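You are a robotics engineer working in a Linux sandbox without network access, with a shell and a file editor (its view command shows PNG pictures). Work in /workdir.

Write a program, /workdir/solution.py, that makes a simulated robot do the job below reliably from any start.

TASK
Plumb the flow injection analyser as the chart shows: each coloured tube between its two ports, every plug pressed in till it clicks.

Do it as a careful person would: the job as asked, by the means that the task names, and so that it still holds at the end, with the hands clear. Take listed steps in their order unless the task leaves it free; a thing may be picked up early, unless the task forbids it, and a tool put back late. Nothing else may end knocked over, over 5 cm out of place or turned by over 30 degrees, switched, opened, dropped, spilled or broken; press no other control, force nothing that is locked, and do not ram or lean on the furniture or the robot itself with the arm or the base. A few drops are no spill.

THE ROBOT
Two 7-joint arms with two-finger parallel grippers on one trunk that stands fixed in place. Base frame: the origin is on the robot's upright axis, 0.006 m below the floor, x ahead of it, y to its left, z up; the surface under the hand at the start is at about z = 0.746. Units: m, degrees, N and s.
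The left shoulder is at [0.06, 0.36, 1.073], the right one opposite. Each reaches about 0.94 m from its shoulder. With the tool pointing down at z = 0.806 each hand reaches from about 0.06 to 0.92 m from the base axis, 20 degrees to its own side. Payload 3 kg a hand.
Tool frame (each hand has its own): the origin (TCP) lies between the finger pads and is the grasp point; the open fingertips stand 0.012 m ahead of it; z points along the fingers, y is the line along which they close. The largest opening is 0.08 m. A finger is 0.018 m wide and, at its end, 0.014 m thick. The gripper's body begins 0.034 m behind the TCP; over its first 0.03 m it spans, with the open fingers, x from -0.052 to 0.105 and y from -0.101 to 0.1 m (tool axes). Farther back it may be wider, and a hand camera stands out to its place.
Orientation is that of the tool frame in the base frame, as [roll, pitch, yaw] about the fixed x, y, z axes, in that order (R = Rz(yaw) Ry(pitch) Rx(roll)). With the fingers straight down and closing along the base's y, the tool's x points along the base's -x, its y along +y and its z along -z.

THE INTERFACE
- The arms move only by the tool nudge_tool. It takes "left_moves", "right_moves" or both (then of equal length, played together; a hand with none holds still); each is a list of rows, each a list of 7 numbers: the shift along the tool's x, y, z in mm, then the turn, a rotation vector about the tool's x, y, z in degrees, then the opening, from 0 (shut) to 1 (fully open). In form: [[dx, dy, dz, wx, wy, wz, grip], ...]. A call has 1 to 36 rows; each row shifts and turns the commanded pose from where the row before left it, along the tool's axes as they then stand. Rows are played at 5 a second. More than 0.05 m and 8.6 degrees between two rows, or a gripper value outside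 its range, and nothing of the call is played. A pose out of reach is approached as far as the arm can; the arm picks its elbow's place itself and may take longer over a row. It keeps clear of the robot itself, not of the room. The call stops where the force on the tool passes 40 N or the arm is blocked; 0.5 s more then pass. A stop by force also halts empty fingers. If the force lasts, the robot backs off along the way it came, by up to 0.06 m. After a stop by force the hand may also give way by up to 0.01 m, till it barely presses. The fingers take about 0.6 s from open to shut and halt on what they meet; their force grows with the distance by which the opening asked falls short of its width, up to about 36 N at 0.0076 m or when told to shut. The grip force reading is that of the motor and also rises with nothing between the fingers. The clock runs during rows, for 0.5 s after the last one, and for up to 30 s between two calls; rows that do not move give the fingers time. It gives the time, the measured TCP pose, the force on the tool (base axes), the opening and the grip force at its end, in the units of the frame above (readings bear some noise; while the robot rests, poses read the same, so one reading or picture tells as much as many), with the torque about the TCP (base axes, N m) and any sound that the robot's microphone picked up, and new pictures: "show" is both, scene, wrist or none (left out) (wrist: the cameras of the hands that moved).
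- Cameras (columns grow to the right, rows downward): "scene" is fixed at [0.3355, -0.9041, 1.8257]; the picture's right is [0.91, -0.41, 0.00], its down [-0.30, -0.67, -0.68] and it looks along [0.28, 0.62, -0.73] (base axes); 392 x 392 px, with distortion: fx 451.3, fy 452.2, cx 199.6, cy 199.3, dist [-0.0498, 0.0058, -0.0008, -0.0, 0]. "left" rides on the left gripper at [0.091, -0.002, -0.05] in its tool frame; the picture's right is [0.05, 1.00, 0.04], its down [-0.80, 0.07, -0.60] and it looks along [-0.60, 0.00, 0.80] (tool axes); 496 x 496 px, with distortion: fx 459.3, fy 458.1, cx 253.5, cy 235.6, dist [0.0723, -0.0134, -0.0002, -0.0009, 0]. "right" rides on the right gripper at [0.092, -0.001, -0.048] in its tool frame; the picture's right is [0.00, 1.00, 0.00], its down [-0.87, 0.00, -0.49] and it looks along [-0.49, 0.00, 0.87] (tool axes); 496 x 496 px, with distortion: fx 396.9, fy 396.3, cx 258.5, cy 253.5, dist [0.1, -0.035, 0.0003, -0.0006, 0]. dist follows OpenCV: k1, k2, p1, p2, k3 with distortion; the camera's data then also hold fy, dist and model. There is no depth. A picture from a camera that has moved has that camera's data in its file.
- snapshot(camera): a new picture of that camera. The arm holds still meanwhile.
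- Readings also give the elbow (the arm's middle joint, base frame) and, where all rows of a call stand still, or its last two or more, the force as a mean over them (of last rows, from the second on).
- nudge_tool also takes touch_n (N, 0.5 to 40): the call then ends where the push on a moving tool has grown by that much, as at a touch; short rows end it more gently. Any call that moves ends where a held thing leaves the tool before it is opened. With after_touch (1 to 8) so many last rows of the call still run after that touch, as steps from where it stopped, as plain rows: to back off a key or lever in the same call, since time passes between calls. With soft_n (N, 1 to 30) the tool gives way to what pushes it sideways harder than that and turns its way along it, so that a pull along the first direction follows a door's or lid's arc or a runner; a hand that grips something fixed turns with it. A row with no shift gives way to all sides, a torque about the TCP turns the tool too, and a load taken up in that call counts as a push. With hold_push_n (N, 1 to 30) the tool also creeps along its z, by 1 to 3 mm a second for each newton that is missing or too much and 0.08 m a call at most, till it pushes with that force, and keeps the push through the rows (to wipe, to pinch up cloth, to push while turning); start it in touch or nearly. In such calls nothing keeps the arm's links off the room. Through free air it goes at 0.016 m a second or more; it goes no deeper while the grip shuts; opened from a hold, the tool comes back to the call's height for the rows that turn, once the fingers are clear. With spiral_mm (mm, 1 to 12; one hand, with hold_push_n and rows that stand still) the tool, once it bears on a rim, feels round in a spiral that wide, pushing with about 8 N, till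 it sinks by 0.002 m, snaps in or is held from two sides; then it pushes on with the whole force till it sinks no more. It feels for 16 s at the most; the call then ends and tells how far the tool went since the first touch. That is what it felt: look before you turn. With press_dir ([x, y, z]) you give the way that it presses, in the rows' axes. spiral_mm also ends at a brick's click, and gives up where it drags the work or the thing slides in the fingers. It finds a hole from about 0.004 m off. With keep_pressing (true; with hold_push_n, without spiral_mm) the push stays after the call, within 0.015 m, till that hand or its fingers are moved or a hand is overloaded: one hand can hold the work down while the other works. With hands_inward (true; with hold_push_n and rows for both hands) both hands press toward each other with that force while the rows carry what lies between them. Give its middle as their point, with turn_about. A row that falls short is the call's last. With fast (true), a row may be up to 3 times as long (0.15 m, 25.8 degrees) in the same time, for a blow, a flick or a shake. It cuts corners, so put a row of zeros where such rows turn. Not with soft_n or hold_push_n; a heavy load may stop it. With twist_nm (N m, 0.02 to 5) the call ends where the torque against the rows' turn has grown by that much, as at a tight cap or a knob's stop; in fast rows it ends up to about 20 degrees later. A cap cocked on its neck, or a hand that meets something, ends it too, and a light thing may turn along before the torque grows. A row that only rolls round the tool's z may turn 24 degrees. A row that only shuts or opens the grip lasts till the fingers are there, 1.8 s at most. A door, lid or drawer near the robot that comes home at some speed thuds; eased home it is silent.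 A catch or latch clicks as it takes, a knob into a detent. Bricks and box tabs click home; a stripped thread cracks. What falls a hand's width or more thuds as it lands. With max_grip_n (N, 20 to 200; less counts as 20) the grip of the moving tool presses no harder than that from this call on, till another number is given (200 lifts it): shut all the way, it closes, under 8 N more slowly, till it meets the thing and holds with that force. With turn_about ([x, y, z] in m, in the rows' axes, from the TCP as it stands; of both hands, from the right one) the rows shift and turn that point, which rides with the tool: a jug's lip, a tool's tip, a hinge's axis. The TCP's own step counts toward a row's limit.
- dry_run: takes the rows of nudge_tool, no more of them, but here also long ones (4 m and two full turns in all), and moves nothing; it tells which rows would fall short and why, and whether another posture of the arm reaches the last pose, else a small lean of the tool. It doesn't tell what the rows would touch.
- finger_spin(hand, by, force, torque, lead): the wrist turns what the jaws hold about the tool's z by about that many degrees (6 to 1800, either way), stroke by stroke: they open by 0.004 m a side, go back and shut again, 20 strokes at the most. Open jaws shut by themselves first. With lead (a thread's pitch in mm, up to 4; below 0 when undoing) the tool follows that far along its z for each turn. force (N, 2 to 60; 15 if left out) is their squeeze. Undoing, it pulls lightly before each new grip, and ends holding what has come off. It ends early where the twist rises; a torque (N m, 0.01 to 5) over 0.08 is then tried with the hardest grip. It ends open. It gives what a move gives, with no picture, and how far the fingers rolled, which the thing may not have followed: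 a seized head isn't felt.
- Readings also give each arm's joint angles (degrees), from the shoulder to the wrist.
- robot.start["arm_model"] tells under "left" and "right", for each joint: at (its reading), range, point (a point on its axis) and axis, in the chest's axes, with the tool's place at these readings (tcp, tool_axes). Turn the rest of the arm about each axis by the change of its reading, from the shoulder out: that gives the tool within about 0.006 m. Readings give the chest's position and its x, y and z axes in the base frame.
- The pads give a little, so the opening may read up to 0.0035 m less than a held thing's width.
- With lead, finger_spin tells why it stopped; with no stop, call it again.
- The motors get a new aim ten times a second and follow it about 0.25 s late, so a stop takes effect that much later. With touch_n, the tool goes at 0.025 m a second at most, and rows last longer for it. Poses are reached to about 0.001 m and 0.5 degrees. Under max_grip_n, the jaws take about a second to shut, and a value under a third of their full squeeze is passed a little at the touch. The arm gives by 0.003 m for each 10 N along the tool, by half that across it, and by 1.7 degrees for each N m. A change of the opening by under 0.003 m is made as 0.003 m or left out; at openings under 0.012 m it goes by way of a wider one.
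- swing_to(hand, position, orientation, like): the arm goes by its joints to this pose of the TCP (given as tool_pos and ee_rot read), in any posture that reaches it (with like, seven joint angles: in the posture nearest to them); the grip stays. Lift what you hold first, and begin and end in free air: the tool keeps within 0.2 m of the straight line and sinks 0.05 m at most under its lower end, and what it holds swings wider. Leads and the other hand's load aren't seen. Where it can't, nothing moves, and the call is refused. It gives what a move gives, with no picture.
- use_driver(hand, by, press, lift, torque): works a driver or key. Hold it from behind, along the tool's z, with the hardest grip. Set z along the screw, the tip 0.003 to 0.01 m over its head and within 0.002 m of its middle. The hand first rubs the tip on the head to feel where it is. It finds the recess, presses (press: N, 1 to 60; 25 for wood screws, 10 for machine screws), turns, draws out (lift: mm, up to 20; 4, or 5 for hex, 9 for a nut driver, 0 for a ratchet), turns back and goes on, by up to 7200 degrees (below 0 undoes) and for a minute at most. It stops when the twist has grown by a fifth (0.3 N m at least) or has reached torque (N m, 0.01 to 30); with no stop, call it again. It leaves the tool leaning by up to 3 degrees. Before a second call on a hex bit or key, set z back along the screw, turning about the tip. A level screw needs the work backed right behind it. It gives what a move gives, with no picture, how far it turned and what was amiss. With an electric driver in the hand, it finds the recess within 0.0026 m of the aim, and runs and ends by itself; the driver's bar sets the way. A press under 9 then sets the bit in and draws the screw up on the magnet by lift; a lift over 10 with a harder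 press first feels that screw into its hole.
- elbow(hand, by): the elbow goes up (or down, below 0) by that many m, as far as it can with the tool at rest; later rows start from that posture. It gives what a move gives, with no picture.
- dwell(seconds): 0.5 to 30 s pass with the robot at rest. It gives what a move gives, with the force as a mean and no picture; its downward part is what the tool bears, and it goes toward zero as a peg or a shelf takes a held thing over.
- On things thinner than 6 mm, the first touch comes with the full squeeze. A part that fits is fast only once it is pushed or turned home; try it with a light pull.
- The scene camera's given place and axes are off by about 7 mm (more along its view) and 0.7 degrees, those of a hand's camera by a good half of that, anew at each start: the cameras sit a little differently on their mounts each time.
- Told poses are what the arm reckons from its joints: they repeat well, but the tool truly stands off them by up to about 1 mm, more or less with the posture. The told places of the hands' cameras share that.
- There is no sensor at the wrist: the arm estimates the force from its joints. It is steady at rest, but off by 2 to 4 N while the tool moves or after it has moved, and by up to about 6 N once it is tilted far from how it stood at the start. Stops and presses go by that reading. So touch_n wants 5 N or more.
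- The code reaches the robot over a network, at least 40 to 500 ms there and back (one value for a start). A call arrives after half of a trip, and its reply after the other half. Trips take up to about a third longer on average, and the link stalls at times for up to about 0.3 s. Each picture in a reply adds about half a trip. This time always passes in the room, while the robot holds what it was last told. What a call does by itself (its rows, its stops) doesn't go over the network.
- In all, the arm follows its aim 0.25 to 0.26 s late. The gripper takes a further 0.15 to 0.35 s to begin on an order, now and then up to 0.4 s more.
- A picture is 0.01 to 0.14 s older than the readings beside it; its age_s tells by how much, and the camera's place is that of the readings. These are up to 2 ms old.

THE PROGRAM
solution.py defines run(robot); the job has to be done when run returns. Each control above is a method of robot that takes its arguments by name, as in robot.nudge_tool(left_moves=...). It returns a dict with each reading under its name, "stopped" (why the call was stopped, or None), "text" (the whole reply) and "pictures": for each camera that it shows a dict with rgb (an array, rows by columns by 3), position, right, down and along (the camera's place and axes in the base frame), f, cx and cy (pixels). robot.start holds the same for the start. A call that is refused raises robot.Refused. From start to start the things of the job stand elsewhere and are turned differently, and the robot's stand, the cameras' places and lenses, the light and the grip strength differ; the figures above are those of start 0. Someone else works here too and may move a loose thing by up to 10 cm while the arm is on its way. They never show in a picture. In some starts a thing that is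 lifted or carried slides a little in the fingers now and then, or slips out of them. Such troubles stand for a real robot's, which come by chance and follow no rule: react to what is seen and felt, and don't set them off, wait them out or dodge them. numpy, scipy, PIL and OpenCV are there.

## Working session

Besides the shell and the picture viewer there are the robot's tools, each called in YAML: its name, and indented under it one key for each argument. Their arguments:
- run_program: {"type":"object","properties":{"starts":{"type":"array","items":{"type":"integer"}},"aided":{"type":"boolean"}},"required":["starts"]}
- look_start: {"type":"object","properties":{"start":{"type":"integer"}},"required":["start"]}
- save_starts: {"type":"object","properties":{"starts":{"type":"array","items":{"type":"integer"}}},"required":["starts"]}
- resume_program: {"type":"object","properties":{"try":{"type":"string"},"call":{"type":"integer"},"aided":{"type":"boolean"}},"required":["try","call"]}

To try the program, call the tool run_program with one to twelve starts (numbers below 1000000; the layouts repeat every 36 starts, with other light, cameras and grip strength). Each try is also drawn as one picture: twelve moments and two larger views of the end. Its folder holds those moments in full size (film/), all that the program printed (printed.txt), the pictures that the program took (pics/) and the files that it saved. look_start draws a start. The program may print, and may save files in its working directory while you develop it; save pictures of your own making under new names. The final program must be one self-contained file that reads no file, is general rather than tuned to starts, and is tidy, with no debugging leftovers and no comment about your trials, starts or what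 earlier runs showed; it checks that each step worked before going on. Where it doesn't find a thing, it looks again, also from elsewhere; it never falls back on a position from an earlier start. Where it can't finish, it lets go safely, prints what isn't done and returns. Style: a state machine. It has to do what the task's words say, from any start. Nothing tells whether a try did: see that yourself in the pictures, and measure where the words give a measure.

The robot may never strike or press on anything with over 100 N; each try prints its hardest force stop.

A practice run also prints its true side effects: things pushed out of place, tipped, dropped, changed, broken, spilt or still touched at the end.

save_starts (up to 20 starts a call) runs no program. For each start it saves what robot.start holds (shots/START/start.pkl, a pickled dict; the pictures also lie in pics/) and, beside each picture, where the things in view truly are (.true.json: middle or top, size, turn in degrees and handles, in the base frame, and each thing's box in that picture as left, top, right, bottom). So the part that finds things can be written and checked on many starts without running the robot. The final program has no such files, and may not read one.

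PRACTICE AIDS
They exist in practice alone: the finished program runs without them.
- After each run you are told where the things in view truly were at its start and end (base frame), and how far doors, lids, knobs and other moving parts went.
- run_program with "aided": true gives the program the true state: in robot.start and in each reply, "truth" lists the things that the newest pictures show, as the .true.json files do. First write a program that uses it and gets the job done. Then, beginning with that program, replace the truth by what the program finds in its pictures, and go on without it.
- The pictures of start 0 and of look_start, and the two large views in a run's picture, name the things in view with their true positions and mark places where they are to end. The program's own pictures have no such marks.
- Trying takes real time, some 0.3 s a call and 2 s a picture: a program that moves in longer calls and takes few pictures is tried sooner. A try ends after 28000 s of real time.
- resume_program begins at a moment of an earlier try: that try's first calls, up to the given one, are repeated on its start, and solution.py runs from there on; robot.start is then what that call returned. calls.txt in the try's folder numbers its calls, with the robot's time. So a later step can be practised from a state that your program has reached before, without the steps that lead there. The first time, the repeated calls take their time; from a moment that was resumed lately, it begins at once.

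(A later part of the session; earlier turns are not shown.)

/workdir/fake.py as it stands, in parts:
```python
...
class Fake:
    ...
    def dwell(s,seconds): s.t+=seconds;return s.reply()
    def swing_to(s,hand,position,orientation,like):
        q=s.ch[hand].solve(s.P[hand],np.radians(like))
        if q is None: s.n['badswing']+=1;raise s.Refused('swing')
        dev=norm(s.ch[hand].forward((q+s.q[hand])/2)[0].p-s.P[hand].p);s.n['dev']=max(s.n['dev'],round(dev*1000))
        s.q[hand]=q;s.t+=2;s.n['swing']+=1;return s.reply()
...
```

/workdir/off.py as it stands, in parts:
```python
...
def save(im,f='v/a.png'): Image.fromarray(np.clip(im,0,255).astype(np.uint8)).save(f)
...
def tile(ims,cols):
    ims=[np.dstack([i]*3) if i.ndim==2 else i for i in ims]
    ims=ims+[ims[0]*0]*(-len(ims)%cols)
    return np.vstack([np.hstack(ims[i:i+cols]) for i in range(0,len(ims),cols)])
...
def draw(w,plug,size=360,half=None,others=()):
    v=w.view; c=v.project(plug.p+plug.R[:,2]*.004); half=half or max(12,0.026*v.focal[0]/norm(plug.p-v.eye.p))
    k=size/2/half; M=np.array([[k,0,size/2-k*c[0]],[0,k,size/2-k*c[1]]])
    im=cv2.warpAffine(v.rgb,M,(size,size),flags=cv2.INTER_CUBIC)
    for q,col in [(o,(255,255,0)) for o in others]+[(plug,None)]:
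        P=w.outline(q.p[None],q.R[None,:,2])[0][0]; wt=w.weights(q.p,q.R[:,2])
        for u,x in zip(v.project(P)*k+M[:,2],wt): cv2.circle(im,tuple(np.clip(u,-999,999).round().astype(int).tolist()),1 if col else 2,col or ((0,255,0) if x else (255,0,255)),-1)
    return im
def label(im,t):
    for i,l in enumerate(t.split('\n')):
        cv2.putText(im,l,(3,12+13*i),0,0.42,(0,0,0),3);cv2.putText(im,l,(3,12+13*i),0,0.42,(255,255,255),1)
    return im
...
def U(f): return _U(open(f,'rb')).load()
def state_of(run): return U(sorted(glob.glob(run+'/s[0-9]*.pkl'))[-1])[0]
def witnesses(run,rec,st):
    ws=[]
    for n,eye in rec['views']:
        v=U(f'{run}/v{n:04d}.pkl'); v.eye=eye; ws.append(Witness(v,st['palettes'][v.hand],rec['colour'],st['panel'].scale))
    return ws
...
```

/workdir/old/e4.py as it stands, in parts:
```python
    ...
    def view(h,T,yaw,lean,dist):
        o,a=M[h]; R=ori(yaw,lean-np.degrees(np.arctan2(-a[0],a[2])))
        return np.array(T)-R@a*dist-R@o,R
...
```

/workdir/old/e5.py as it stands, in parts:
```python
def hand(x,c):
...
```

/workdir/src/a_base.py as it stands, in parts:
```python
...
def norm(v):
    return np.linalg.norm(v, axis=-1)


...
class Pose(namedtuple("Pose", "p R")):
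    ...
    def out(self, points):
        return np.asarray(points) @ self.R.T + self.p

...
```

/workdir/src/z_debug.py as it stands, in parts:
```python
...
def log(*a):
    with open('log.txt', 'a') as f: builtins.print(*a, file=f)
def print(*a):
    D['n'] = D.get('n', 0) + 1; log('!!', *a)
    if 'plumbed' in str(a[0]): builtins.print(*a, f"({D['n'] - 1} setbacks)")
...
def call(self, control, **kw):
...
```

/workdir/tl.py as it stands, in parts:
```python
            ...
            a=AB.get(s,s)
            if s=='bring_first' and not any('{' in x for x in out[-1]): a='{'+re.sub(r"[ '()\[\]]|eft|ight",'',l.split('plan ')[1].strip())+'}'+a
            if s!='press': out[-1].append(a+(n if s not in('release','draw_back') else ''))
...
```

run_program:
  starts: [0,1,2,7,16,22]
  aided: true

```text
start 0: the program ran to its end; ended at 1245 s after 896 calls; force stops 0; side effects: none; picture: runs/014_start0/film.png
truly, at the start (base frame, m): blue tube middle [0.691, -0.354, 0.749]; blue luer plug middle [0.749, -0.358, 0.753], turned -92.0 degrees; blue luer plug middle [0.747, -0.406, 0.753], turned -92.0 degrees; yellow tube middle [0.58, -0.353, 0.749]; yellow luer plug middle [0.63, -0.316, 0.753], turned -57.0 degrees; yellow luer plug middle [0.656, -0.356, 0.753], turned -57.0 degrees; red tube middle [0.84, 0.169, 0.749]; red luer plug middle [0.885, 0.226, 0.753], turned -59.0 degrees; red luer plug middle [0.911, 0.185, 0.753], turned -59.0 degrees; green tube middle [0.481, 0.158, 0.749]; green luer plug middle [0.525, 0.216, 0.753], turned -57.0 degrees; green luer plug middle [0.551, 0.175, 0.753], turned -57.0 degrees; orange tube middle [0.488, -0.363, 0.749]; orange luer plug middle [0.559, -0.379, 0.753], turned -123.0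 degrees; orange luer plug middle [0.533, -0.42, 0.753], turned -123.0 degrees; purple tube middle [0.797, 0.292, 0.749]
truly, at the end (base frame, m): blue tube middle [0.765, 0.026, 0.822]; blue luer plug middle [0.74, 0.012, 0.801], turned 69.0 degrees; blue luer plug middle [0.763, 0.077, 0.802], turned 37.0 degrees; yellow tube middle [0.735, 0.043, 0.846]; yellow luer plug middle [0.694, 0.028, 0.8], turned 118.0 degrees; yellow luer plug middle [0.716, 0.093, 0.801], turned 35.0 degrees; red tube middle [0.698, 0.035, 0.839]; red luer plug middle [0.671, -0.036, 0.801], turned 136.0 degrees; red luer plug middle [0.67, 0.109, 0.8], turned 127.0 degrees; green tube middle [0.708, 0.009, 0.84]; green luer plug middle [0.717, -0.053, 0.8], turned 146.0 degrees; green luer plug middle [0.648, 0.044, 0.8], turned 18.0 degrees; orange tube middle [0.646, -0.08, 0.813]; orange luer plug middle [0.625, -0.02, 0.801], turned 39.0 degrees; orange luer plug middle [0.695, -0.117, 0.8], turned 144.0 degrees; purple tube middle [0.694, -0.13, 0.836]
all tubes are plumbed (1 setbacks)

start 1: the program ran to its end; ended at 1444 s after 929 calls; force stops 0; side effects: none; picture: runs/014_start1/film.png
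truly, at the start (base frame, m): blue tube middle [0.783, -0.067, 0.743]; blue luer plug middle [0.837, -0.014, 0.747], turned -75.0 degrees; blue luer plug middle [0.849, -0.06, 0.747], turned -75.0 degrees; yellow tube middle [0.531, -0.194, 0.743]; yellow luer plug middle [0.59, -0.153, 0.747], turned -75.0 degrees; yellow luer plug middle [0.602, -0.199, 0.747], turned -75.0 degrees; red tube middle [0.66, 0.432, 0.743]; red luer plug middle [0.732, 0.426, 0.747], turned -115.0 degrees; red luer plug middle [0.712, 0.382, 0.747], turned -115.0 degrees; green tube middle [0.548, 0.38, 0.743]; green luer plug middle [0.616, 0.405, 0.747], turned -90.0 degrees; green luer plug middle [0.616, 0.357, 0.747], turned -90.0 degrees; orange tube middle [0.643, -0.096, 0.743]; orange luer plug middle [0.714, -0.098, 0.747], turned -111.0 degrees; orange luer plug middle [0.697, -0.143, 0.747], turned -111.0 degrees; purple tube middle [0.734, 0.38, 0.743]
truly, at the end (base frame, m): blue tube middle [0.704, 0.231, 0.819]; blue luer plug middle [0.681, 0.191, 0.794], turned -135.0 degrees; blue luer plug middle [0.681, 0.258, 0.794], turned 88.0 degrees; yellow tube middle [0.668, 0.224, 0.83]; yellow luer plug middle [0.633, 0.191, 0.795], turned -177.0 degrees; yellow luer plug middle [0.633, 0.259, 0.795], turned 39.0 degrees; red tube middle [0.609, 0.188, 0.832]; red luer plug middle [0.585, 0.259, 0.794], turned 75.0 degrees; red luer plug middle [0.632, 0.123, 0.795], turned 172.0 degrees; green tube middle [0.636, 0.165, 0.842]; green luer plug middle [0.585, 0.191, 0.794], turned 143.0 degrees; green luer plug middle [0.681, 0.123, 0.795], turned -140.0 degrees; orange tube middle [0.621, 0.092, 0.83]; orange luer plug middle [0.68, 0.056, 0.795], turned 8.0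 degrees; orange luer plug middle [0.584, 0.124, 0.794], turned 160.0 degrees; purple tube middle [0.685, 0.037, 0.833]
all tubes are plumbed (1 setbacks)

start 2: the program ran to its end; ended at 1765 s after 1109 calls; force stops 2, the hardest at 80 N; side effects: fi case was pushed out of place; fi purple a is still touched; picture: runs/014_start2/film.png
truly, at the start (base frame, m): blue tube middle [0.668, -0.386, 0.749]; blue luer plug middle [0.72, -0.403, 0.753], turned -122.0 degrees; blue luer plug middle [0.695, -0.444, 0.753], turned -122.0 degrees; yellow tube middle [0.574, -0.368, 0.749]; yellow luer plug middle [0.645, -0.354, 0.753], turned -99.0 degrees; yellow luer plug middle [0.638, -0.402, 0.753], turned -99.0 degrees; red tube middle [0.752, 0.113, 0.749]; red luer plug middle [0.801, 0.166, 0.753], turned -62.0 degrees; red luer plug middle [0.823, 0.124, 0.753], turned -62.0 degrees; green tube middle [0.556, 0.157, 0.749]; green luer plug middle [0.623, 0.184, 0.753], turned -88.0 degrees; green luer plug middle [0.625, 0.136, 0.753], turned -88.0 degrees; orange tube middle [0.433, -0.463, 0.749]; orange luer plug middle [0.492, -0.422, 0.753], turned -75.0 degrees; orange luer plug middle [0.504, -0.468, 0.753], turned -75.0 degrees; purple tube middle [0.728, 0.244, 0.749]
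truly, at the end (base frame, m): blue tube middle [0.458, -0.048, 0.808]; blue luer plug middle [0.484, -0.022, 0.8], turned 82.0 degrees; blue luer plug middle [0.451, -0.08, 0.8], turned -149.0 degrees; yellow tube middle [0.507, -0.102, 0.828]; yellow luer plug middle [0.493, -0.103, 0.799], turned -150.0 degrees; yellow luer plug middle [0.526, -0.045, 0.8], turned -52.0 degrees; red tube middle [0.52, -0.052, 0.829]; red luer plug middle [0.558, 0.013, 0.8], turned -48.0 degrees; red luer plug middle [0.534, -0.126, 0.799], turned -173.0 degrees; green tube middle [0.513, -0.027, 0.834]; green luer plug middle [0.516, 0.036, 0.799], turned -43.0 degrees; green luer plug middle [0.567, -0.068, 0.8], turned -169.0 degrees; orange tube middle [0.56, 0.025, 0.829]; orange luer plug middle [0.6, -0.01, 0.8], turned 146.0 degrees; orange luer plug middle [0.549, 0.095, 0.799], turned -21.0 degrees; purple tube middle [0.469, 0.043, 1.133]

start 7: the program ran to its end; ended at 1619 s after 1007 calls; force stops 1, the hardest at 42 N; side effects: fi black b is still touched; picture: runs/014_start7/film.png
truly, at the start (base frame, m): blue tube middle [0.685, -0.273, 0.746]; blue luer plug middle [0.741, -0.289, 0.75], turned -105.0 degrees; blue luer plug middle [0.729, -0.335, 0.75], turned -105.0 degrees; yellow tube middle [0.586, -0.238, 0.746]; yellow luer plug middle [0.656, -0.221, 0.75], turned -96.0 degrees; yellow luer plug middle [0.651, -0.269, 0.75], turned -96.0 degrees; red tube middle [0.74, 0.288, 0.746]; red luer plug middle [0.807, 0.315, 0.75], turned -88.0 degrees; red luer plug middle [0.809, 0.267, 0.75], turned -88.0 degrees; green tube middle [0.592, 0.281, 0.752]; green luer plug middle [0.661, 0.299, 0.75], turned -96.0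 degrees; green luer plug middle [0.656, 0.252, 0.75], turned -96.0 degrees; orange tube middle [0.575, -0.322, 0.746]; orange luer plug middle [0.647, -0.322, 0.75], turned -110.0 degrees; orange luer plug middle [0.63, -0.367, 0.75], turned -110.0 degrees; purple tube middle [0.743, 0.363, 0.746]
truly, at the end (base frame, m): blue tube middle [0.391, -0.434, 0.762]; blue luer plug middle [0.424, -0.506, 0.753], turned -155.0 degrees; blue luer plug middle [0.403, -0.366, 0.751], turned 93.0 degrees; yellow tube middle [0.629, 0.079, 0.819]; yellow luer plug middle [0.627, 0.139, 0.797], turned 36.0 degrees; yellow luer plug middle [0.649, 0.076, 0.797], turned 33.0 degrees; red tube middle [0.615, 0.047, 0.815]; red luer plug middle [0.581, 0.124, 0.797], turned 26.0 degrees; red luer plug middle [0.67, 0.012, 0.797], turned 136.0 degrees; green tube middle [0.674, 0.07, 0.835]; green luer plug middle [0.716, 0.028, 0.797], turned 146.0 degrees; green luer plug middle [0.603, 0.06, 0.797], turned 89.0 degrees; orange tube middle [0.674, -0.044, 0.825]; orange luer plug middle [0.737, -0.036, 0.797], turned 34.0 degrees; orange luer plug middle [0.625, -0.003, 0.797], turned -174.0 degrees; purple tube middle [0.755, -0.058, 0.835]

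start 16: the program ran to its end; ended at 1130 s after 714 calls; force stops 1, the hardest at 40 N; side effects: fi red a on the floor; picture: runs/014_start16/film.png
truly, at the start (base frame, m): blue tube middle [0.784, -0.143, 0.733]; blue luer plug middle [0.836, -0.094, 0.737], turned -66.0 degrees; blue luer plug middle [0.856, -0.137, 0.737], turned -66.0 degrees; yellow tube middle [0.646, -0.234, 0.733]; yellow luer plug middle [0.69, -0.178, 0.737], turned -58.0 degrees; yellow luer plug middle [0.716, -0.218, 0.737], turned -58.0 degrees; red tube middle [0.838, 0.255, 0.733]; red luer plug middle [0.907, 0.234, 0.737], turned -126.0 degrees; red luer plug middle [0.878, 0.195, 0.737], turned -126.0 degrees; green tube middle [0.603, 0.358, 0.735]; green luer plug middle [0.674, 0.347, 0.737], turned -118.0 degrees; green luer plug middle [0.652, 0.307, 0.737], turned -118.0 degrees; orange tube middle [0.65, -0.31, 0.733]; orange luer plug middle [0.722, -0.305, 0.737], turned -105.0 degrees; orange luer plug middle [0.709, -0.351, 0.737], turned -105.0 degrees; purple tube middle [0.777, 0.514, 0.733]
truly, at the end (base frame, m): blue tube middle [0.71, 0.146, 0.789]; blue luer plug middle [0.742, 0.18, 0.784], turned -73.0 degrees; blue luer plug middle [0.715, 0.12, 0.784], turned 95.0 degrees; yellow tube middle [0.71, 0.167, 0.804]; yellow luer plug middle [0.672, 0.139, 0.785], turned 149.0 degrees; yellow luer plug middle [0.699, 0.199, 0.783], turned 90.0 degrees; green tube middle [0.603, 0.358, 0.735]; green luer plug middle [0.674, 0.347, 0.737], turned -118.0 degrees; green luer plug middle [0.652, 0.307, 0.737], turned -118.0 degrees; orange tube middle [0.65, -0.31, 0.733]; orange luer plug middle [0.722, -0.305, 0.737],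 turned -105.0 degrees; orange luer plug middle [0.709, -0.351, 0.737], turned -105.0 degrees; purple tube middle [0.777, 0.514, 0.733]; purple luer plug middle [0.849, 0.513, 0.737], turned -110.0 degrees; purple luer plug middle [0.832, 0.468, 0.737], turned -110.0 degrees; black tube middle [0.615, 0.399, 0.733]

start 22: the program ran to its end; ended at 2380 s after 1385 calls; force stops 0; side effects: none; picture: runs/014_start22/film.png
truly, at the start (base frame, m): blue tube middle [0.801, -0.319, 0.735]; blue luer plug middle [0.845, -0.261, 0.739], turned -56.0 degrees; blue luer plug middle [0.871, -0.301, 0.739], turned -56.0 degrees; yellow tube middle [0.682, -0.293, 0.735]; yellow luer plug middle [0.736, -0.244, 0.739], turned -68.0 degrees; yellow luer plug middle [0.754, -0.289, 0.739], turned -68.0 degrees; red tube middle [0.854, 0.296, 0.735]; red luer plug middle [0.926, 0.292, 0.739], turned -113.0 degrees; red luer plug middle [0.907, 0.248, 0.739], turned -113.0 degrees; green tube middle [0.571, 0.219, 0.735]; green luer plug middle [0.623, 0.269, 0.739], turned -66.0 degrees; green luer plug middle [0.643, 0.226, 0.739], turned -66.0 degrees; orange tube middle [0.751, -0.442, 0.735]; orange luer plug middle [0.805, -0.394, 0.739], turned -68.0 degrees; orange luer plug middle [0.823, -0.439, 0.739], turned -68.0 degrees; purple tube middle [0.856, 0.41, 0.735]
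truly, at the end (base frame, m): blue tube middle [0.795, 0.07, 0.826]; blue luer plug middle [0.793, 0.117, 0.786], turned 77.0 degrees; blue luer plug middle [0.798, 0.05, 0.786], turned 12.0 degrees; yellow tube middle [0.782, 0.081, 0.824]; yellow luer plug middle [0.745, 0.114, 0.787], turned -52.0 degrees; yellow luer plug middle [0.75, 0.046, 0.786], turned -130.0 degrees; red tube middle [0.726, 0.027, 0.809]; red luer plug middle [0.697, 0.111, 0.786], turned 122.0 degrees; red luer plug middle [0.754, -0.021, 0.786], turned -105.0 degrees; green tube middle [0.755, 0.015, 0.827]; green luer plug middle [0.701, 0.043, 0.786], turned 143.0 degrees; green luer plug middle [0.803, -0.018, 0.786], turned -108.0 degrees; orange tube middle [0.755, -0.061, 0.822]; orange luer plug middle [0.807, -0.086, 0.786], turned -78.0 degrees; orange luer plug middle [0.706, -0.024, 0.786], turned 145.0 degrees; purple tube middle [0.785, -0.1, 0.828]
all tubes are plumbed (9 setbacks)
```

```bash
cd /workdir && cp -r src old/src_014 && python tl.py '014*' 420 12 | grep -v "^   [a-z]*: \(se[0-9]* \)\?PK[0-9]* \(CA[0-9]* CH[0-9]* \)*HO[0-9]* CA[0-9]* [^ ]* l[0-9]* OK HO[0-9]* B2[0-9]* l[0-9]* OK\( INS[0-9]*\)\?$"
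```

```text
runs/014_start0 END 2287
   red: PK233 CA246 !no plug hangs ! CA254 CH264 HO269 CA279 {np.float643.2,l,0,2,-75,0,2,1,60,0}B1302 l310 OK HO333 B2341 l348 OK
   bla: INS882
runs/014_start1 END 2663
   red: PK291 CA305 CH332 HO339 !plug has turne! HO345 CA354 {np.float643.7,l,2,1,-75,0,0,2,-71,0}B1377 l385 OK HO406 B2414 l423 OK
   pur: PK680 HO696 CA707 {np.float641.9,r,4,0,90,0,3,1,-55,0}B1719 l731 OK HO753 B2761 l767 x l784 OK
   bla: INS916
runs/014_start2 END 3338
   yel: PK127 CA141 CH170 HO178 CA188 {np.float643.9,r,0,1,75,0,1,1,75,0}B1208 l219 OK HO241 B2249 l256 x l272 OK
   ora: PK503 CA517 !no straight wa! CA534 CH545 HO550 CA559 {np.float643.2,r,3,0,75,0,2,2,-51,0}B1570 l578 OK HO600 B2608 l613 OK
   bla: INS834
   pur: UN845 CA854 !stopped in row! CA858 !stopped in row! PD863 PK870 CA885 !hanging plug h! CA897 !hanging plug h! PD910 PK919 CA932 !hanging plug h! CA961 CH991 HO999 CA1008 !hanging plug c! PD1017 PK1026 !jaws closed to! PK1042 CA1054 !no straight wa! PD1074
   pur: PK1080 CA1096 !no straight wa!
runs/014_start7 END 2794
   blu: se24 PK28 HO38 CA48 {np.float642.9,l,0,0,-75,0,1,0,64,0}B170 l78 OK !stopped in row! HO102 !plug has turne! CA110 CH130 CA136 !hanging plug c! CA155 !no straight wa! PD190 PK197 !jaws closed to! PK211 !jaws closed to! PK226 !jaws closed to! PK241 CA254 CH266 HO271 !plug has turne! PD277
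   red: PK386 CA398 CH421 HO427 !plug has turne! HO433 CA443 {np.float643.5,l,2,1,-75,0,0,2,-51,0}B1466 l475 OK HO496 B2505 l511 OK
   gre: PK531 HO542 CA553 {np.float641.8,r,2,0,75,0,1,2,-16,0}B1565 l575 OK HO597 B2605 l610 x l625 OK
   bla: PK928 HO945 CA957 {np.float641.8,r,4,1,75,0,4,2,19,0}B1976 l984 OK HO1005 !plug has turne!
runs/014_start16 END 2062
   blu: se26 PK31 CA43 CH57 CA63 CH94 HO101 !plug has turne! CA107 CH128 CA136 CH156 HO160 CA169 {np.float644.5,l,0,0,-60,0,1,0,66,0}B1180 l187 OK HO209 !plug has turne! PD214 UN217 CA228 B1240 l247 OK HO270 !plug has turne! PD277 UN280 CA290 B1313 !stopped in row! HO323 CA333 B1344 l351 OK HO372 B2381 l388 OK
   red: PK567 CA581 CH592 HO597 !plug has turne! CA603 CH618 CA622 CH652 !stopped in row! HO656 !plug has turne! PD665 PK671 !tube isn't whe! se678 !tube doesn't s! se698 !tube doesn't s!
runs/014_start22 END 4173
   blu: se26 PK29 CA41 CH60 CA67 !hanging plug c! CA87 !hanging plug c! PD111 PK122 CA140 !hanging plug h! CA155 CH167 HO172 CA181 {np.float646.0,l,1,0,-60,8,0,0,-86,0}B1204 l211 OK HO232 B2241 l248 OK
   red: PK447 CA461 CH483 HO488 !plug has turne! CA494 CH506 CA512 CH543 HO550 CA559 {np.float645.2,l,2,1,-75,8,0,2,-67,0}B1570 l576 OK HO599 !plug has turne! PD604 UN607 CA618 B1642 l650 x l666 OK HO691 !plug has turne! HO696 !plug has turne! PD701 UN704 CA714 B1726 l733 OK HO756 !plug has turne! HO761 B2769 l775 OK
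   gre: PK796 HO808 CA819 {np.float645.5,r,1,2,75,0,2,0,164,-14}B1838 l845 OK HO868 B2876 l886 x l903 OK
   ora: PK927 CA940 CH959 HO966 !plug has turne! HO972 CA980 {np.float645.2,r,3,0,75,8,2,2,-31,0}B11000 l1008 x l1026 OK HO1048 B21058 l1063 OK
   bla: PK1255 HO1269 CA1280 {np.float641.7,r,4,1,75,0,4,2,4,0}B11292 l1298 x l1314 OK HO1335 B21344 l1351 OK
   bla: INS1372
```

View /workdir/runs/014_start0/film.png

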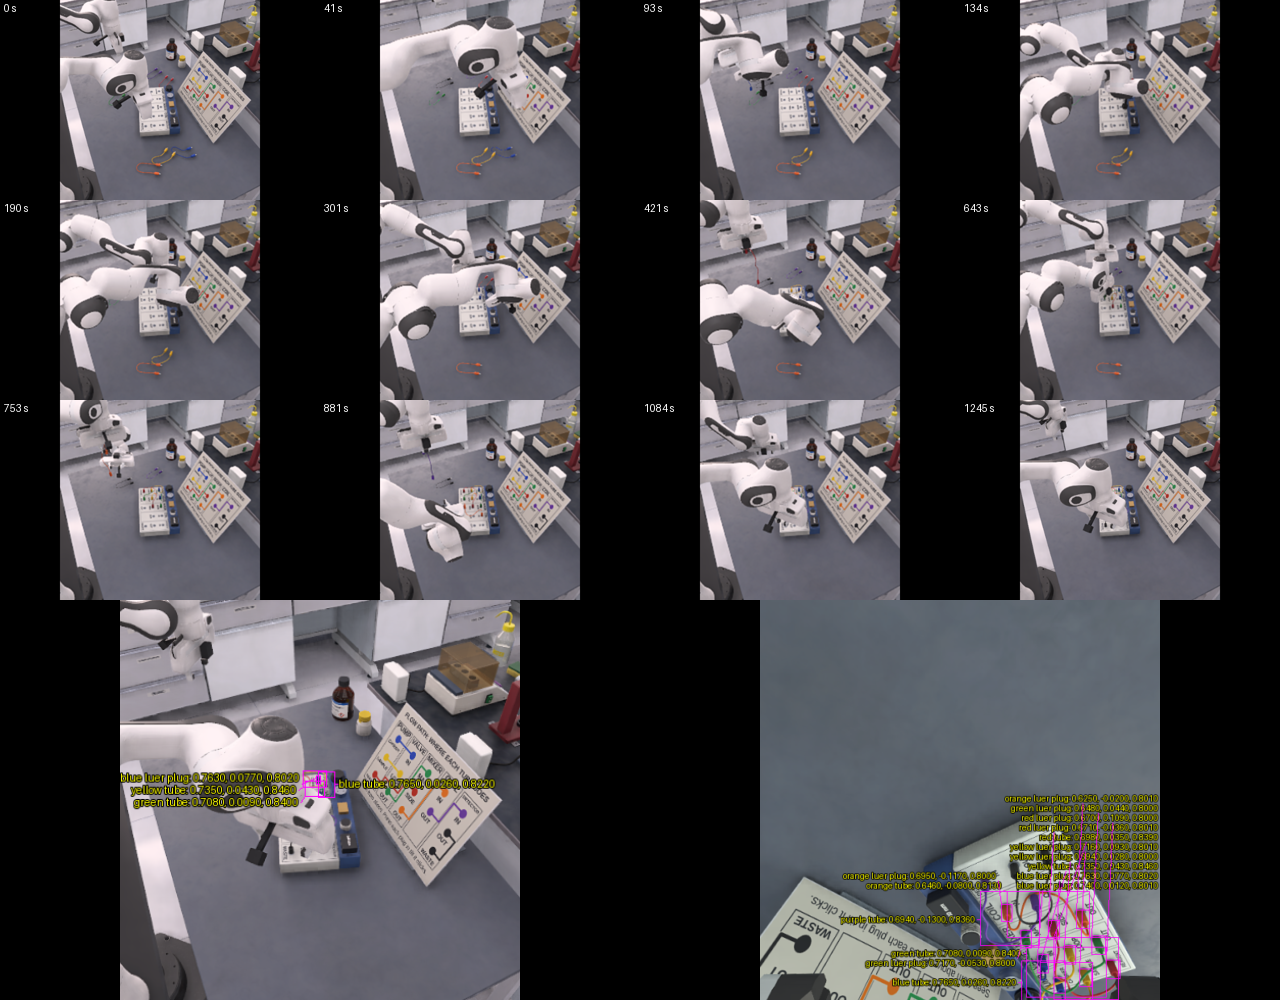

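```bash
cd /workdir && sed -i 's/|eft|ight"/|eft|ight|np.float64"/' tl.py; for r in 1 7 16 22; do grep -h -B1 "has turned" runs/014_start$r/log.txt | grep fit | sed "s/^ */$r /; s/  */ /g; s/ at \[[^]]*\]//"; done; cat see.py | head -30; cat mv.py
```

```text
1 fit29 locate v[342] 0.70 [0.73] d=[-2.7 0.3 -1.2] lean=[17.1 -1. ] tilt 74.2 TRUE err [0.3 0.4 0.6] tilt 75
7 fit8 locate v[107] 0.60 [0.69] d=[ 6. 0.3 -2.7] lean=[-19.1 -5.4] tilt 37.8 TRUE err [0.4 5.8 6.8] tilt 43
7 fit25 locate v[274] 0.63 [0.71] d=[ 6.4 0.2 -1.8] lean=[-20.6 -0.4] tilt 37.0 TRUE err [-0.1 4. 5.5] tilt 37
7 fit41 locate v[430] 0.62 [0.73] d=[-0.6 0.9 -5.2] lean=[24. -1.6] tilt 80.9 TRUE err [-0.2 3.8 5.6] tilt 94
7 fit95 locate v[1007] 0.72 [0.85] d=[ 5.2 -0.8 3.1] lean=[11.1 -8.2] tilt 71.5 
16 fit6 locate v[104] 0.65 [0.71] d=[10.3 2. -5.4] lean=[-30.3 -1.7] tilt 28.7 TRUE err [ 0.2 7.4 10.4] tilt 30
16 fit16 locate v[211] 0.55 [0.59] d=[8.6 0.1 0.8] lean=[-42. -1.4] tilt 10.9 TRUE err [-0.3 8.4 3.1] tilt 38
16 fit20 locate v[274] 0.63 [0.66] d=[7. 0.2 4. ] lean=[-38.2 -0.2] tilt 26.3 TRUE err [0.2 4.6 1.8] tilt 33
16 fit49 locate v[600] 0.83 [0.88] d=[-5.4 0.7 1. ] lean=[49.1 -0.7] tilt 113.9 TRUE err [0.4 2.2 3.2] tilt 117
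16 fit54 locate v[662] 0.76 [0.8] d=[ 1.3 0.2 -4.7] lean=[-46.8 -1.9] tilt 6.7 TRUE err [-0.4 2.1 1.7] tilt 130
22 fit39 locate v[491] 0.80 [0.84] d=[-5.9 0.8 0.9] lean=[42.1 -1.4] tilt 110.4 TRUE err [-0.8 1.1 1. ] tilt 117
22 fit49 locate v[601] 0.66 [0.73] d=[-1.4 0.5 -2.9] lean=[32.7 0.2] tilt 91.1 TRUE err [-0.1 2.9 3.6] tilt 94
22 fit54 locate v[693] 0.68 [0.75] d=[-2.4 -0. -3.4] lean=[30.6 1.7] tilt 90.0 TRUE err [-0.7 3. 4.8] tilt 105
22 fit55 locate v[698] 0.77 [0.8] d=[-3.2 0. -1.2] lean=[12.3 0. ] tilt 72.7 TRUE err [-0.7 1.9 4. ] tilt 76
22 fit59 locate v[758] 0.86 [0.9] d=[-9.1 -0.2 -5.9] lean=[39.1 3.2] tilt 101.3 TRUE err [-0.5 1.6 2.2] tilt 104
22 fit79 locate v[969] 0.73 [0.8] d=[-4.4 0.1 -0.8] lean=[22.8 1.7] tilt 87.7 TRUE err [ 0.2 -0.9 1. ] tilt 92
# see.py fits RUN [from to] | see.py views RUN n n n
from off import *
run=glob.glob('runs/'+sys.argv[2])[0]
if sys.argv[1]=='fits':
    F=U(run+'/fits.pkl');st=state_of(run);ims=[]
    sel=sys.argv[3:]
    for i,r in enumerate(F):
        if sel and not(str(i) in sel or r['colour'] in sel or r['state'] in sel or f"{r['colour']}:{r['state']}" in sel): continue
        for w,sc in zip(witnesses(run,r,st),r['fit'].scores):
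            ims.append(label(draw(w,r['fit'].plug,240),f"{i} {r['state']} v{w.view.n}{w.view.hand[0]} {sc:.2f}"))
    save(tile(ims,min(len(ims),8 if len(ims)>18 else 6)))
else:
    ns=sys.argv[3:]; fs=[f'{run}/v{int(n):04d}.pkl' for n in ns] or sorted(glob.glob(run+'/v*.pkl'))
    sz=496 if len(fs)<=3 else 400 if len(fs)<=8 else 300
    save(tile([label(cv2.resize(U(f).rgb,(sz,sz),interpolation=cv2.INTER_AREA),f[-8:-4]+U(f).hand[0]) for f in fs],min(len(fs),4 if len(fs)<=8 else 6)))
# mv.py size cols run:call ...
from off import *
sz,cols=int(sys.argv[1]),int(sys.argv[2]);ims=[]
for a in sys.argv[3:]:
    if ':' in a: r,a=a.split(':'); r=r if '_' in r else r.replace('s','_start')
    v=U(f'runs/{r}/v{int(a):04d}.pkl'); ims.append(label(cv2.resize(v.rgb,(sz,sz),interpolation=cv2.INTER_AREA),f'{r} {a}{v.hand[0]}'))
save(tile(ims,cols))
```

```bash
cd /workdir && cat > mf.py <<'E'
# mf.py size cols run:fit ...
from off import *
sz,cols=int(sys.argv[1]),int(sys.argv[2]);ims=[];zoom=float(os.environ.get('Z',1))
for a in sys.argv[3:]:
    if ':' in a: r,a=a.split(':'); run='runs/'+r.replace('s','_start');F=U(run+'/fits.pkl');st=state_of(run)
    x=F[int(a)]
    for w,sc in zip(witnesses(run,x,st),x['fit'].scores):
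        p=x['fit'].plug;ims.append(label(draw(w,p,sz,zoom*max(12,0.026*w.view.focal[0]/norm(p.p-w.view.eye.p)),[x['guess']]*('G' in os.environ)),f"{r}:{a} {x['state']} v{w.view.n}{w.view.hand[0]} {sc:.2f}"))
save(tile(ims,cols))
E
Z=1.4 python mf.py 260 6 014s1:29 014s7:8 25 41 95 014s16:6 16 20 49 54 014s22:39 49 54 55 59 79 014s0:5 10
```

```text
(no output)
```

View /workdir/v/a.png

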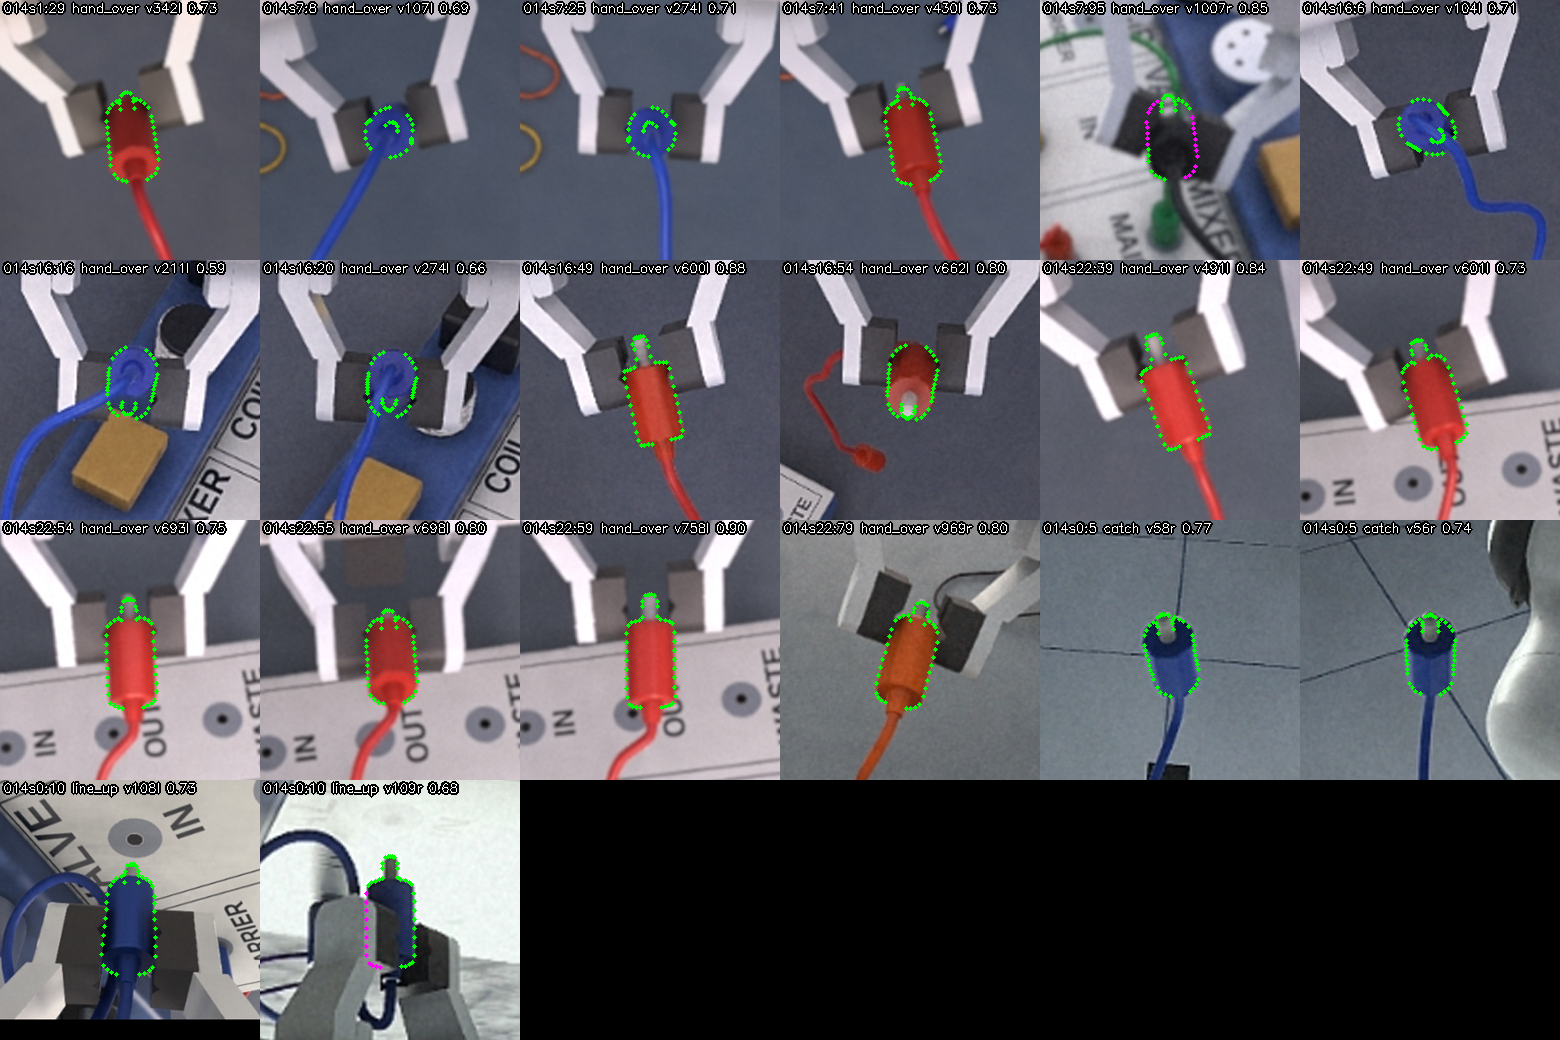

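```bash
cd /workdir && cat > lg.py <<'E'
# lg.py run from to [q]: compact log
import sys,re
r=sys.argv[1].replace('s','_start');a,b=int(sys.argv[2]),int(sys.argv[3]);n=0;out=[]
for l in open(f'runs/{r}/log.txt'):
    m=re.match(r'#(\d+)',l)
    if m: n=int(m[1])
    if not a<=n<=b: continue
    l=re.sub(r'\s+',' ',l.strip()).replace('[ ','[').replace(' ]',']').replace(', ',',')
    if l.startswith('=='): out.append(re.sub(r' after call.*holds| plan.*|\'','',l))
    elif m: out.append(re.sub(r' t=\S+ \S+|nudge_tool ','',l)[:150])
    elif l[:2] in('l ','r '):
        l=re.sub(r'(\.\d{3})\d',r'\1',l.split(' F')[0]).replace('0.','.').replace('yaw ','y').replace('tilt ','t')+' F'+l.split(' F')[1]
        out[-1]+=' | '+(re.sub(r' g \S+','',l) if 'q' in sys.argv else l.split(' g ')[0]).replace(' w 0.',' w.')
    elif l.startswith('off') and 'o' not in sys.argv: pass
    else: out[-1]+=' '+re.sub(r' at \[[^]]*\]' if 'a' not in sys.argv else '$^','',l)[:170]
for l in out:
    if 'swing_to' not in l or 's' in sys.argv or '!!' in l: print(l)
E
python lg.py 014s1 331 342; echo; python lg.py 014s22 481 491;echo; python lg.py 014s22 568 577 | cut -c1-200; python lg.py 014s22 596 601
```

```text
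#331 5 | r [.474 -.013 1.077] y78 t104.3 F[-5.4,-3.6,0.4] w.0403
#332 1 | r [.474 -.013 1.077] y79 t104.2 F[-5.3,-3.8,-0.4] w.0123
== red change_hands {left: (tube,[10.0,0.0,-0.0],0),right: (front,[4.9,0.0,14.3],12)}
#333 6 | l [.459 .025 1.120] y-60 t5.0 F[-2.9,-2.3,2.3] w.0018 | r [.460 -.094 1.060] y77 t81.8 F[-3.9,-3.2,0.1] w.0123
#336 6 | l [.450 .05 1.011] y-60 t4.9 F[-3.0,-2.1,2.0] w.0018 | r [.449 -.069 1.069] y75 t6.0 F[-2.4,-1.5,-0.8] w.0123
#338 1 | l [.450 .05 1.010] y-60 t5.0 F[-2.6,-1.1,0.9] w.0395
#339 6 | l [.449 .140 1.081] y-60 t4.9 F[-1.8,-1.6,-0.5] w.0395 | r [.450 -.069 1.110] y75 t6.2 F[-2.4,-2.2,-0.2] w.0123
== red hand_over {right: (front,[4.9,0.0,14.3],12)}
#340 4 | l [.450 .139 1.109] y-60 t5.0 F[-1.0,-3.4,0.5] w.0297 | r [.450 -.069 1.109] y75 t6.2 F[-2.9,-2.7,-0.7] w.0123
#341 24 | l [.450 .119 1.194] y90 t58.0 F[-1.0,-1.1,-0.7] w.0297 | r [.450 -.014 1.116] y94 t47.9 F[-2.0,-1.2,-1.9] w.0123
#342 look left fit29 locate v[342] 0.70 [0.73] d=[-2.7 0.3 -1.2] lean=[17.1 -1.] tilt 74.2 TRUE err [0.3 0.4 0.6] tilt 75 !! red,hand_over: the plug has turned in the fingers
== red take_stock {right: (front,[2.6,-0.0,17.1],29)}

#481 look right fit38 swung v[481,479] 0.90 [0.91 0.89] d=[0.5 1.9 -2.1] lean=[1.4 2.3] tilt 5.6 TRUE err [0.1 -0.2 0.5] tilt 5
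#482 6 | r [.487 -.006 1.077] y80 t105.7 F[-2.9,3.2,-2.1] w.0402
#483 1 | r [.488 -.005 1.077] y80 t105.7 F[-3.3,3.2,-2.3] w.0122
== red change_hands {left: (tube,[10.0,0.0,-0.0],0),right: (front,[4.7,0.0,15.4],20)}
#484 7 | l [.549 .059 1.139] y12 t5.1 F[-4.6,-3.3,-1.3] w.0008 | r [.505 -.055 1.064] y77 t75.9 F[0.2,6.8,0.2] w.0122
#485 8 | l [.451 .050 1.005] y30 t4.3 F[-0.8,-6.4,6.7] w.0008 | r [.447 -.068 1.058] y75 t59.7 F[-1.9,10.2,-3.4] w.0123
#487 1 | l [.450 .051 1.003] y30 t4.4 F[-0.6,-0.1,-0.6] w.0394
#488 6 | l [.452 .143 1.072] y30 t4.5 F[2.0,-1.6,-2.4] w.0394 | r [.447 -.068 1.101] y75 t59.7 F[-3.0,2.5,-2.6] w.0123
== red hand_over {right: (front,[4.7,0.0,15.4],20)}
#489 4 | l [.451 .143 1.101] y30 t4.5 F[0.9,0.3,-0.7] w.0295 | r [.447 -.068 1.101] y75 t59.7 F[-3.0,2.5,-2.5] w.0123
#490 14 | l [.451 .119 1.184] y90 t57.8 F[-1.5,-0.3,-1.0] w.0295 | r [.452 -.015 1.109] y91 t48.0 F[-3.5,1.1,-2.6] w.0123
#491 look left fit39 locate v[491] 0.80 [0.84] d=[-5.9 0.8 0.9] lean=[42.1 -1.4] tilt 110.4 TRUE err [-0.8 1.1 1.] tilt 117 !! red,hand_over: the plug has turned in the fingers
== red take_stock {right: (front,[-3.5,-0.2,17.7],67)}

#568 look right fit47 swung v[568,566] 0.81 [0.95 0.69] d=[-3.3 -0.9 -2.4] lean=[-8.8 0.2] tilt 17.1 TRUE err [-0.1 0.3 0.5] tilt 18
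#569 6 | r [.493 .009 1.053] y103 t111.4 F[-2.4,2.6,-2.3] w.0402
#570 1 | r [.493 .009 1.053] y103 t111.4 F[-2.8,2.3,-2.3] w.0123
== red bring_first {left: (rear,[0.9,-0.0,-12.0],-82),right: (front,[4.9,0.0,14.3],12)}
#571 9 | l [.460 .025 1.112] y-82 t1.8 F[-1.5,-1.7,1.8] w.0123 | r [.462 -.096 1.050] y98 t79.4 F[-2.2,2.2,-1.5] w.0123
#572 8 | l [.449 .049 1.002] y-75 t8.2 F[-1.9,-1.7,6.6] w.0123 | r [.451 -.063 1.077] y94 t47.6 F[-2.3,3.8,-6.9] w.0123
#573 11 | l [.754 -.017 .938] y-75 t8.1 F[-0.7,-2.1,4.1] w.0123 | r [.756 -.135 1.016] y94 t48.1 F[-2.9,5.6,-6.5] w.0123
#574 look left TRACK moved [0.2 -2.1 0.] 0.02
#575 6 | l [.753 -.020 .856] y-75 t8.1 F[-1.4,-2.0,4.1] w.0123 | r [.756 -.136 .936] y94 t48.0 F[-2.3,3.3,-5.9] w.0123
#576 5 | l [.754 -.021 .819] y-75 t7.8 F[-0.4,-2.4,5.6] w.0123 | r [.755 -.137 .897] y94 t48.0 F[-2.2,4.7,-5.8] w.0123
== red line_up {left: (rear,[0.9,-0.0,-12.0],-82),right: (front,[4.9,0.0,14.3],12)}
#577 look left
#596 4 to port [-0.05 -0.07 7.45] | l [.754 -.021 .800] y-75 t6.7 F[0.9,-3.0,7.1] w.0123
== red release {left: (rear,[1.5,0.0,-12.5],-83),right: (front,[4.9,0.0,14.3],12)}
#597 1 | l [.754 -.023 .803] y-75 t7.2 F[0.1,-2.2,4.5] w.0211
#598 3 | l [.754 -.020 .821] y-75 t6.5 F[-0.1,1.7,-1.7] w.0213
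#599 10 | l [.754 -.020 .930] y-75 t6.6 F[-1.7,0.6,-0.3] w.0213
== red hand_over {right: (front,[4.9,0.0,14.3],12)}
#600 25 | l [.755 -.004 .975] y90 t57.9 F[-0.1,-0.9,-0.2] w.0303 | r [.756 -.138 .898] y94 t48.2 F[-2.2,2.6,-2.3] w.0123
#601 look left fit49 locate v[601] 0.66 [0.73] d=[-1.4 0.5 -2.9] lean=[32.7 0.2] tilt 91.1 TRUE err [-0.1 2.9 3.6] tilt 94 !! red,hand_over: the plug has turned in the fingers
== red take_stock {right: (front,[-4.7,-0.5,17.7],47)}
```

```bash
cd /workdir && python lg.py 014s22 550 567 | cut -c1-190; python mv.py 390 4 014s22:561 563 574 578 556 651 734 846 2>&1 | tail -1
```

```text
#550 6 | l [.449 .139 1.071] y-90 t5.1 F[-3.3,-0.3,0.8] w.0399 | r [.449 -.070 1.101] y75 t6.0 F[-1.7,2.5,-2.0] w.0122
== red hand_over {right: (front,[4.7,0.0,15.4],20)}
#551 4 | l [.449 .140 1.101] y-90 t5.1 F[-0.9,1.0,0.0] w.0298 | r [.449 -.070 1.101] y75 t6.0 F[-1.8,3.0,-2.0] w.0122
#552 28 | l [.450 .119 1.185] y90 t58.0 F[-3.2,-0.6,0.4] w.0298 | r [.452 -.015 1.108] y90 t48.2 F[-2.1,0.5,-2.9] w.0122
#553 look left fit44 locate v[553] 0.55 [0.55] d=[-1.6 -0. 1.3] lean=[-0.1 -0.2] tilt 65.7 TRUE err [0.1 0.3 -1.5] tilt 66
#554 9 | l [.45 .032 1.128] y90 t57.6 F[-1.8,0.5,1.7] w.0298
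#555 look left fit45 locate v[555,553] 0.69 [0.85 0.54] d=[-0.1 -0.2 -0.1] lean=[-1. -0.3] tilt 64.7 TRUE err [0. 0.5 -1.6] tilt 66
#556 4 | l [.449 .010 1.115] y90 t56.6 F[-1.9,3.1,4.1] w.0298
#557 1 | l [.450 .009 1.115] y90 t56.6 F[0.1,3.7,4.3] w.0123
#558 1 | r [.452 -.016 1.108] y91 t48.2 F[-0.5,0.3,-3.0] w.03
#559 6 | r [.461 -.063 1.115] y91 t48.2 F[-2.1,2.7,-2.4] w.0301
== red catch {left: (rear,[0.9,-0.0,-12.0],-82)}
#560 28 | l [.469 -.000 1.221] y-90 t4.9 F[1.3,-2.0,-1.1] w.0123 | r [.526 -.149 1.021] y115 t102.0 F[-2.4,2.1,-2.3] w.0402
#561 4 | l [.469 .000 1.221] y-90 t5.3 F[-0.6,-2.7,-0.8] w.0123 | r [.526 -.149 .997] y115 t102.0 F[-3.2,1.2,-3.0] w.0402
#562 look right
#563 7 | r [.459 -.151 .999] y85 t101.9 F[-3.7,3.1,-1.9] w.0402
#564 look right fit46 hang v[564,562] 0.62 [0.62 0.64] d=[0. 0. 0.] lean=[0. -0.] tilt 14.1 TRUE err [0.2 -3.1 -2.1] tilt 18
#565 5 | l [.470 .000 1.221] y-90 t4.6 F[0.4,-1.0,-0.7] w.0123 | r [.484 -.093 1.029] y99 t102.9 F[-2.4,1.5,-2.6] w.0402
#566 look right
#567 7 | r [.489 -.035 1.042] y99 t103.0 F[-3.0,3.1,-1.8] w.0402
FileNotFoundError: [Errno 2] No such file or directory: 'runs/014_start22/v0561.pkl'
```

```bash
cd /workdir && python mv.py 390 4 014s22:562 564 577 578 651 652 734 735 2>&1 | tail -1
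```

```text
(no output)
```

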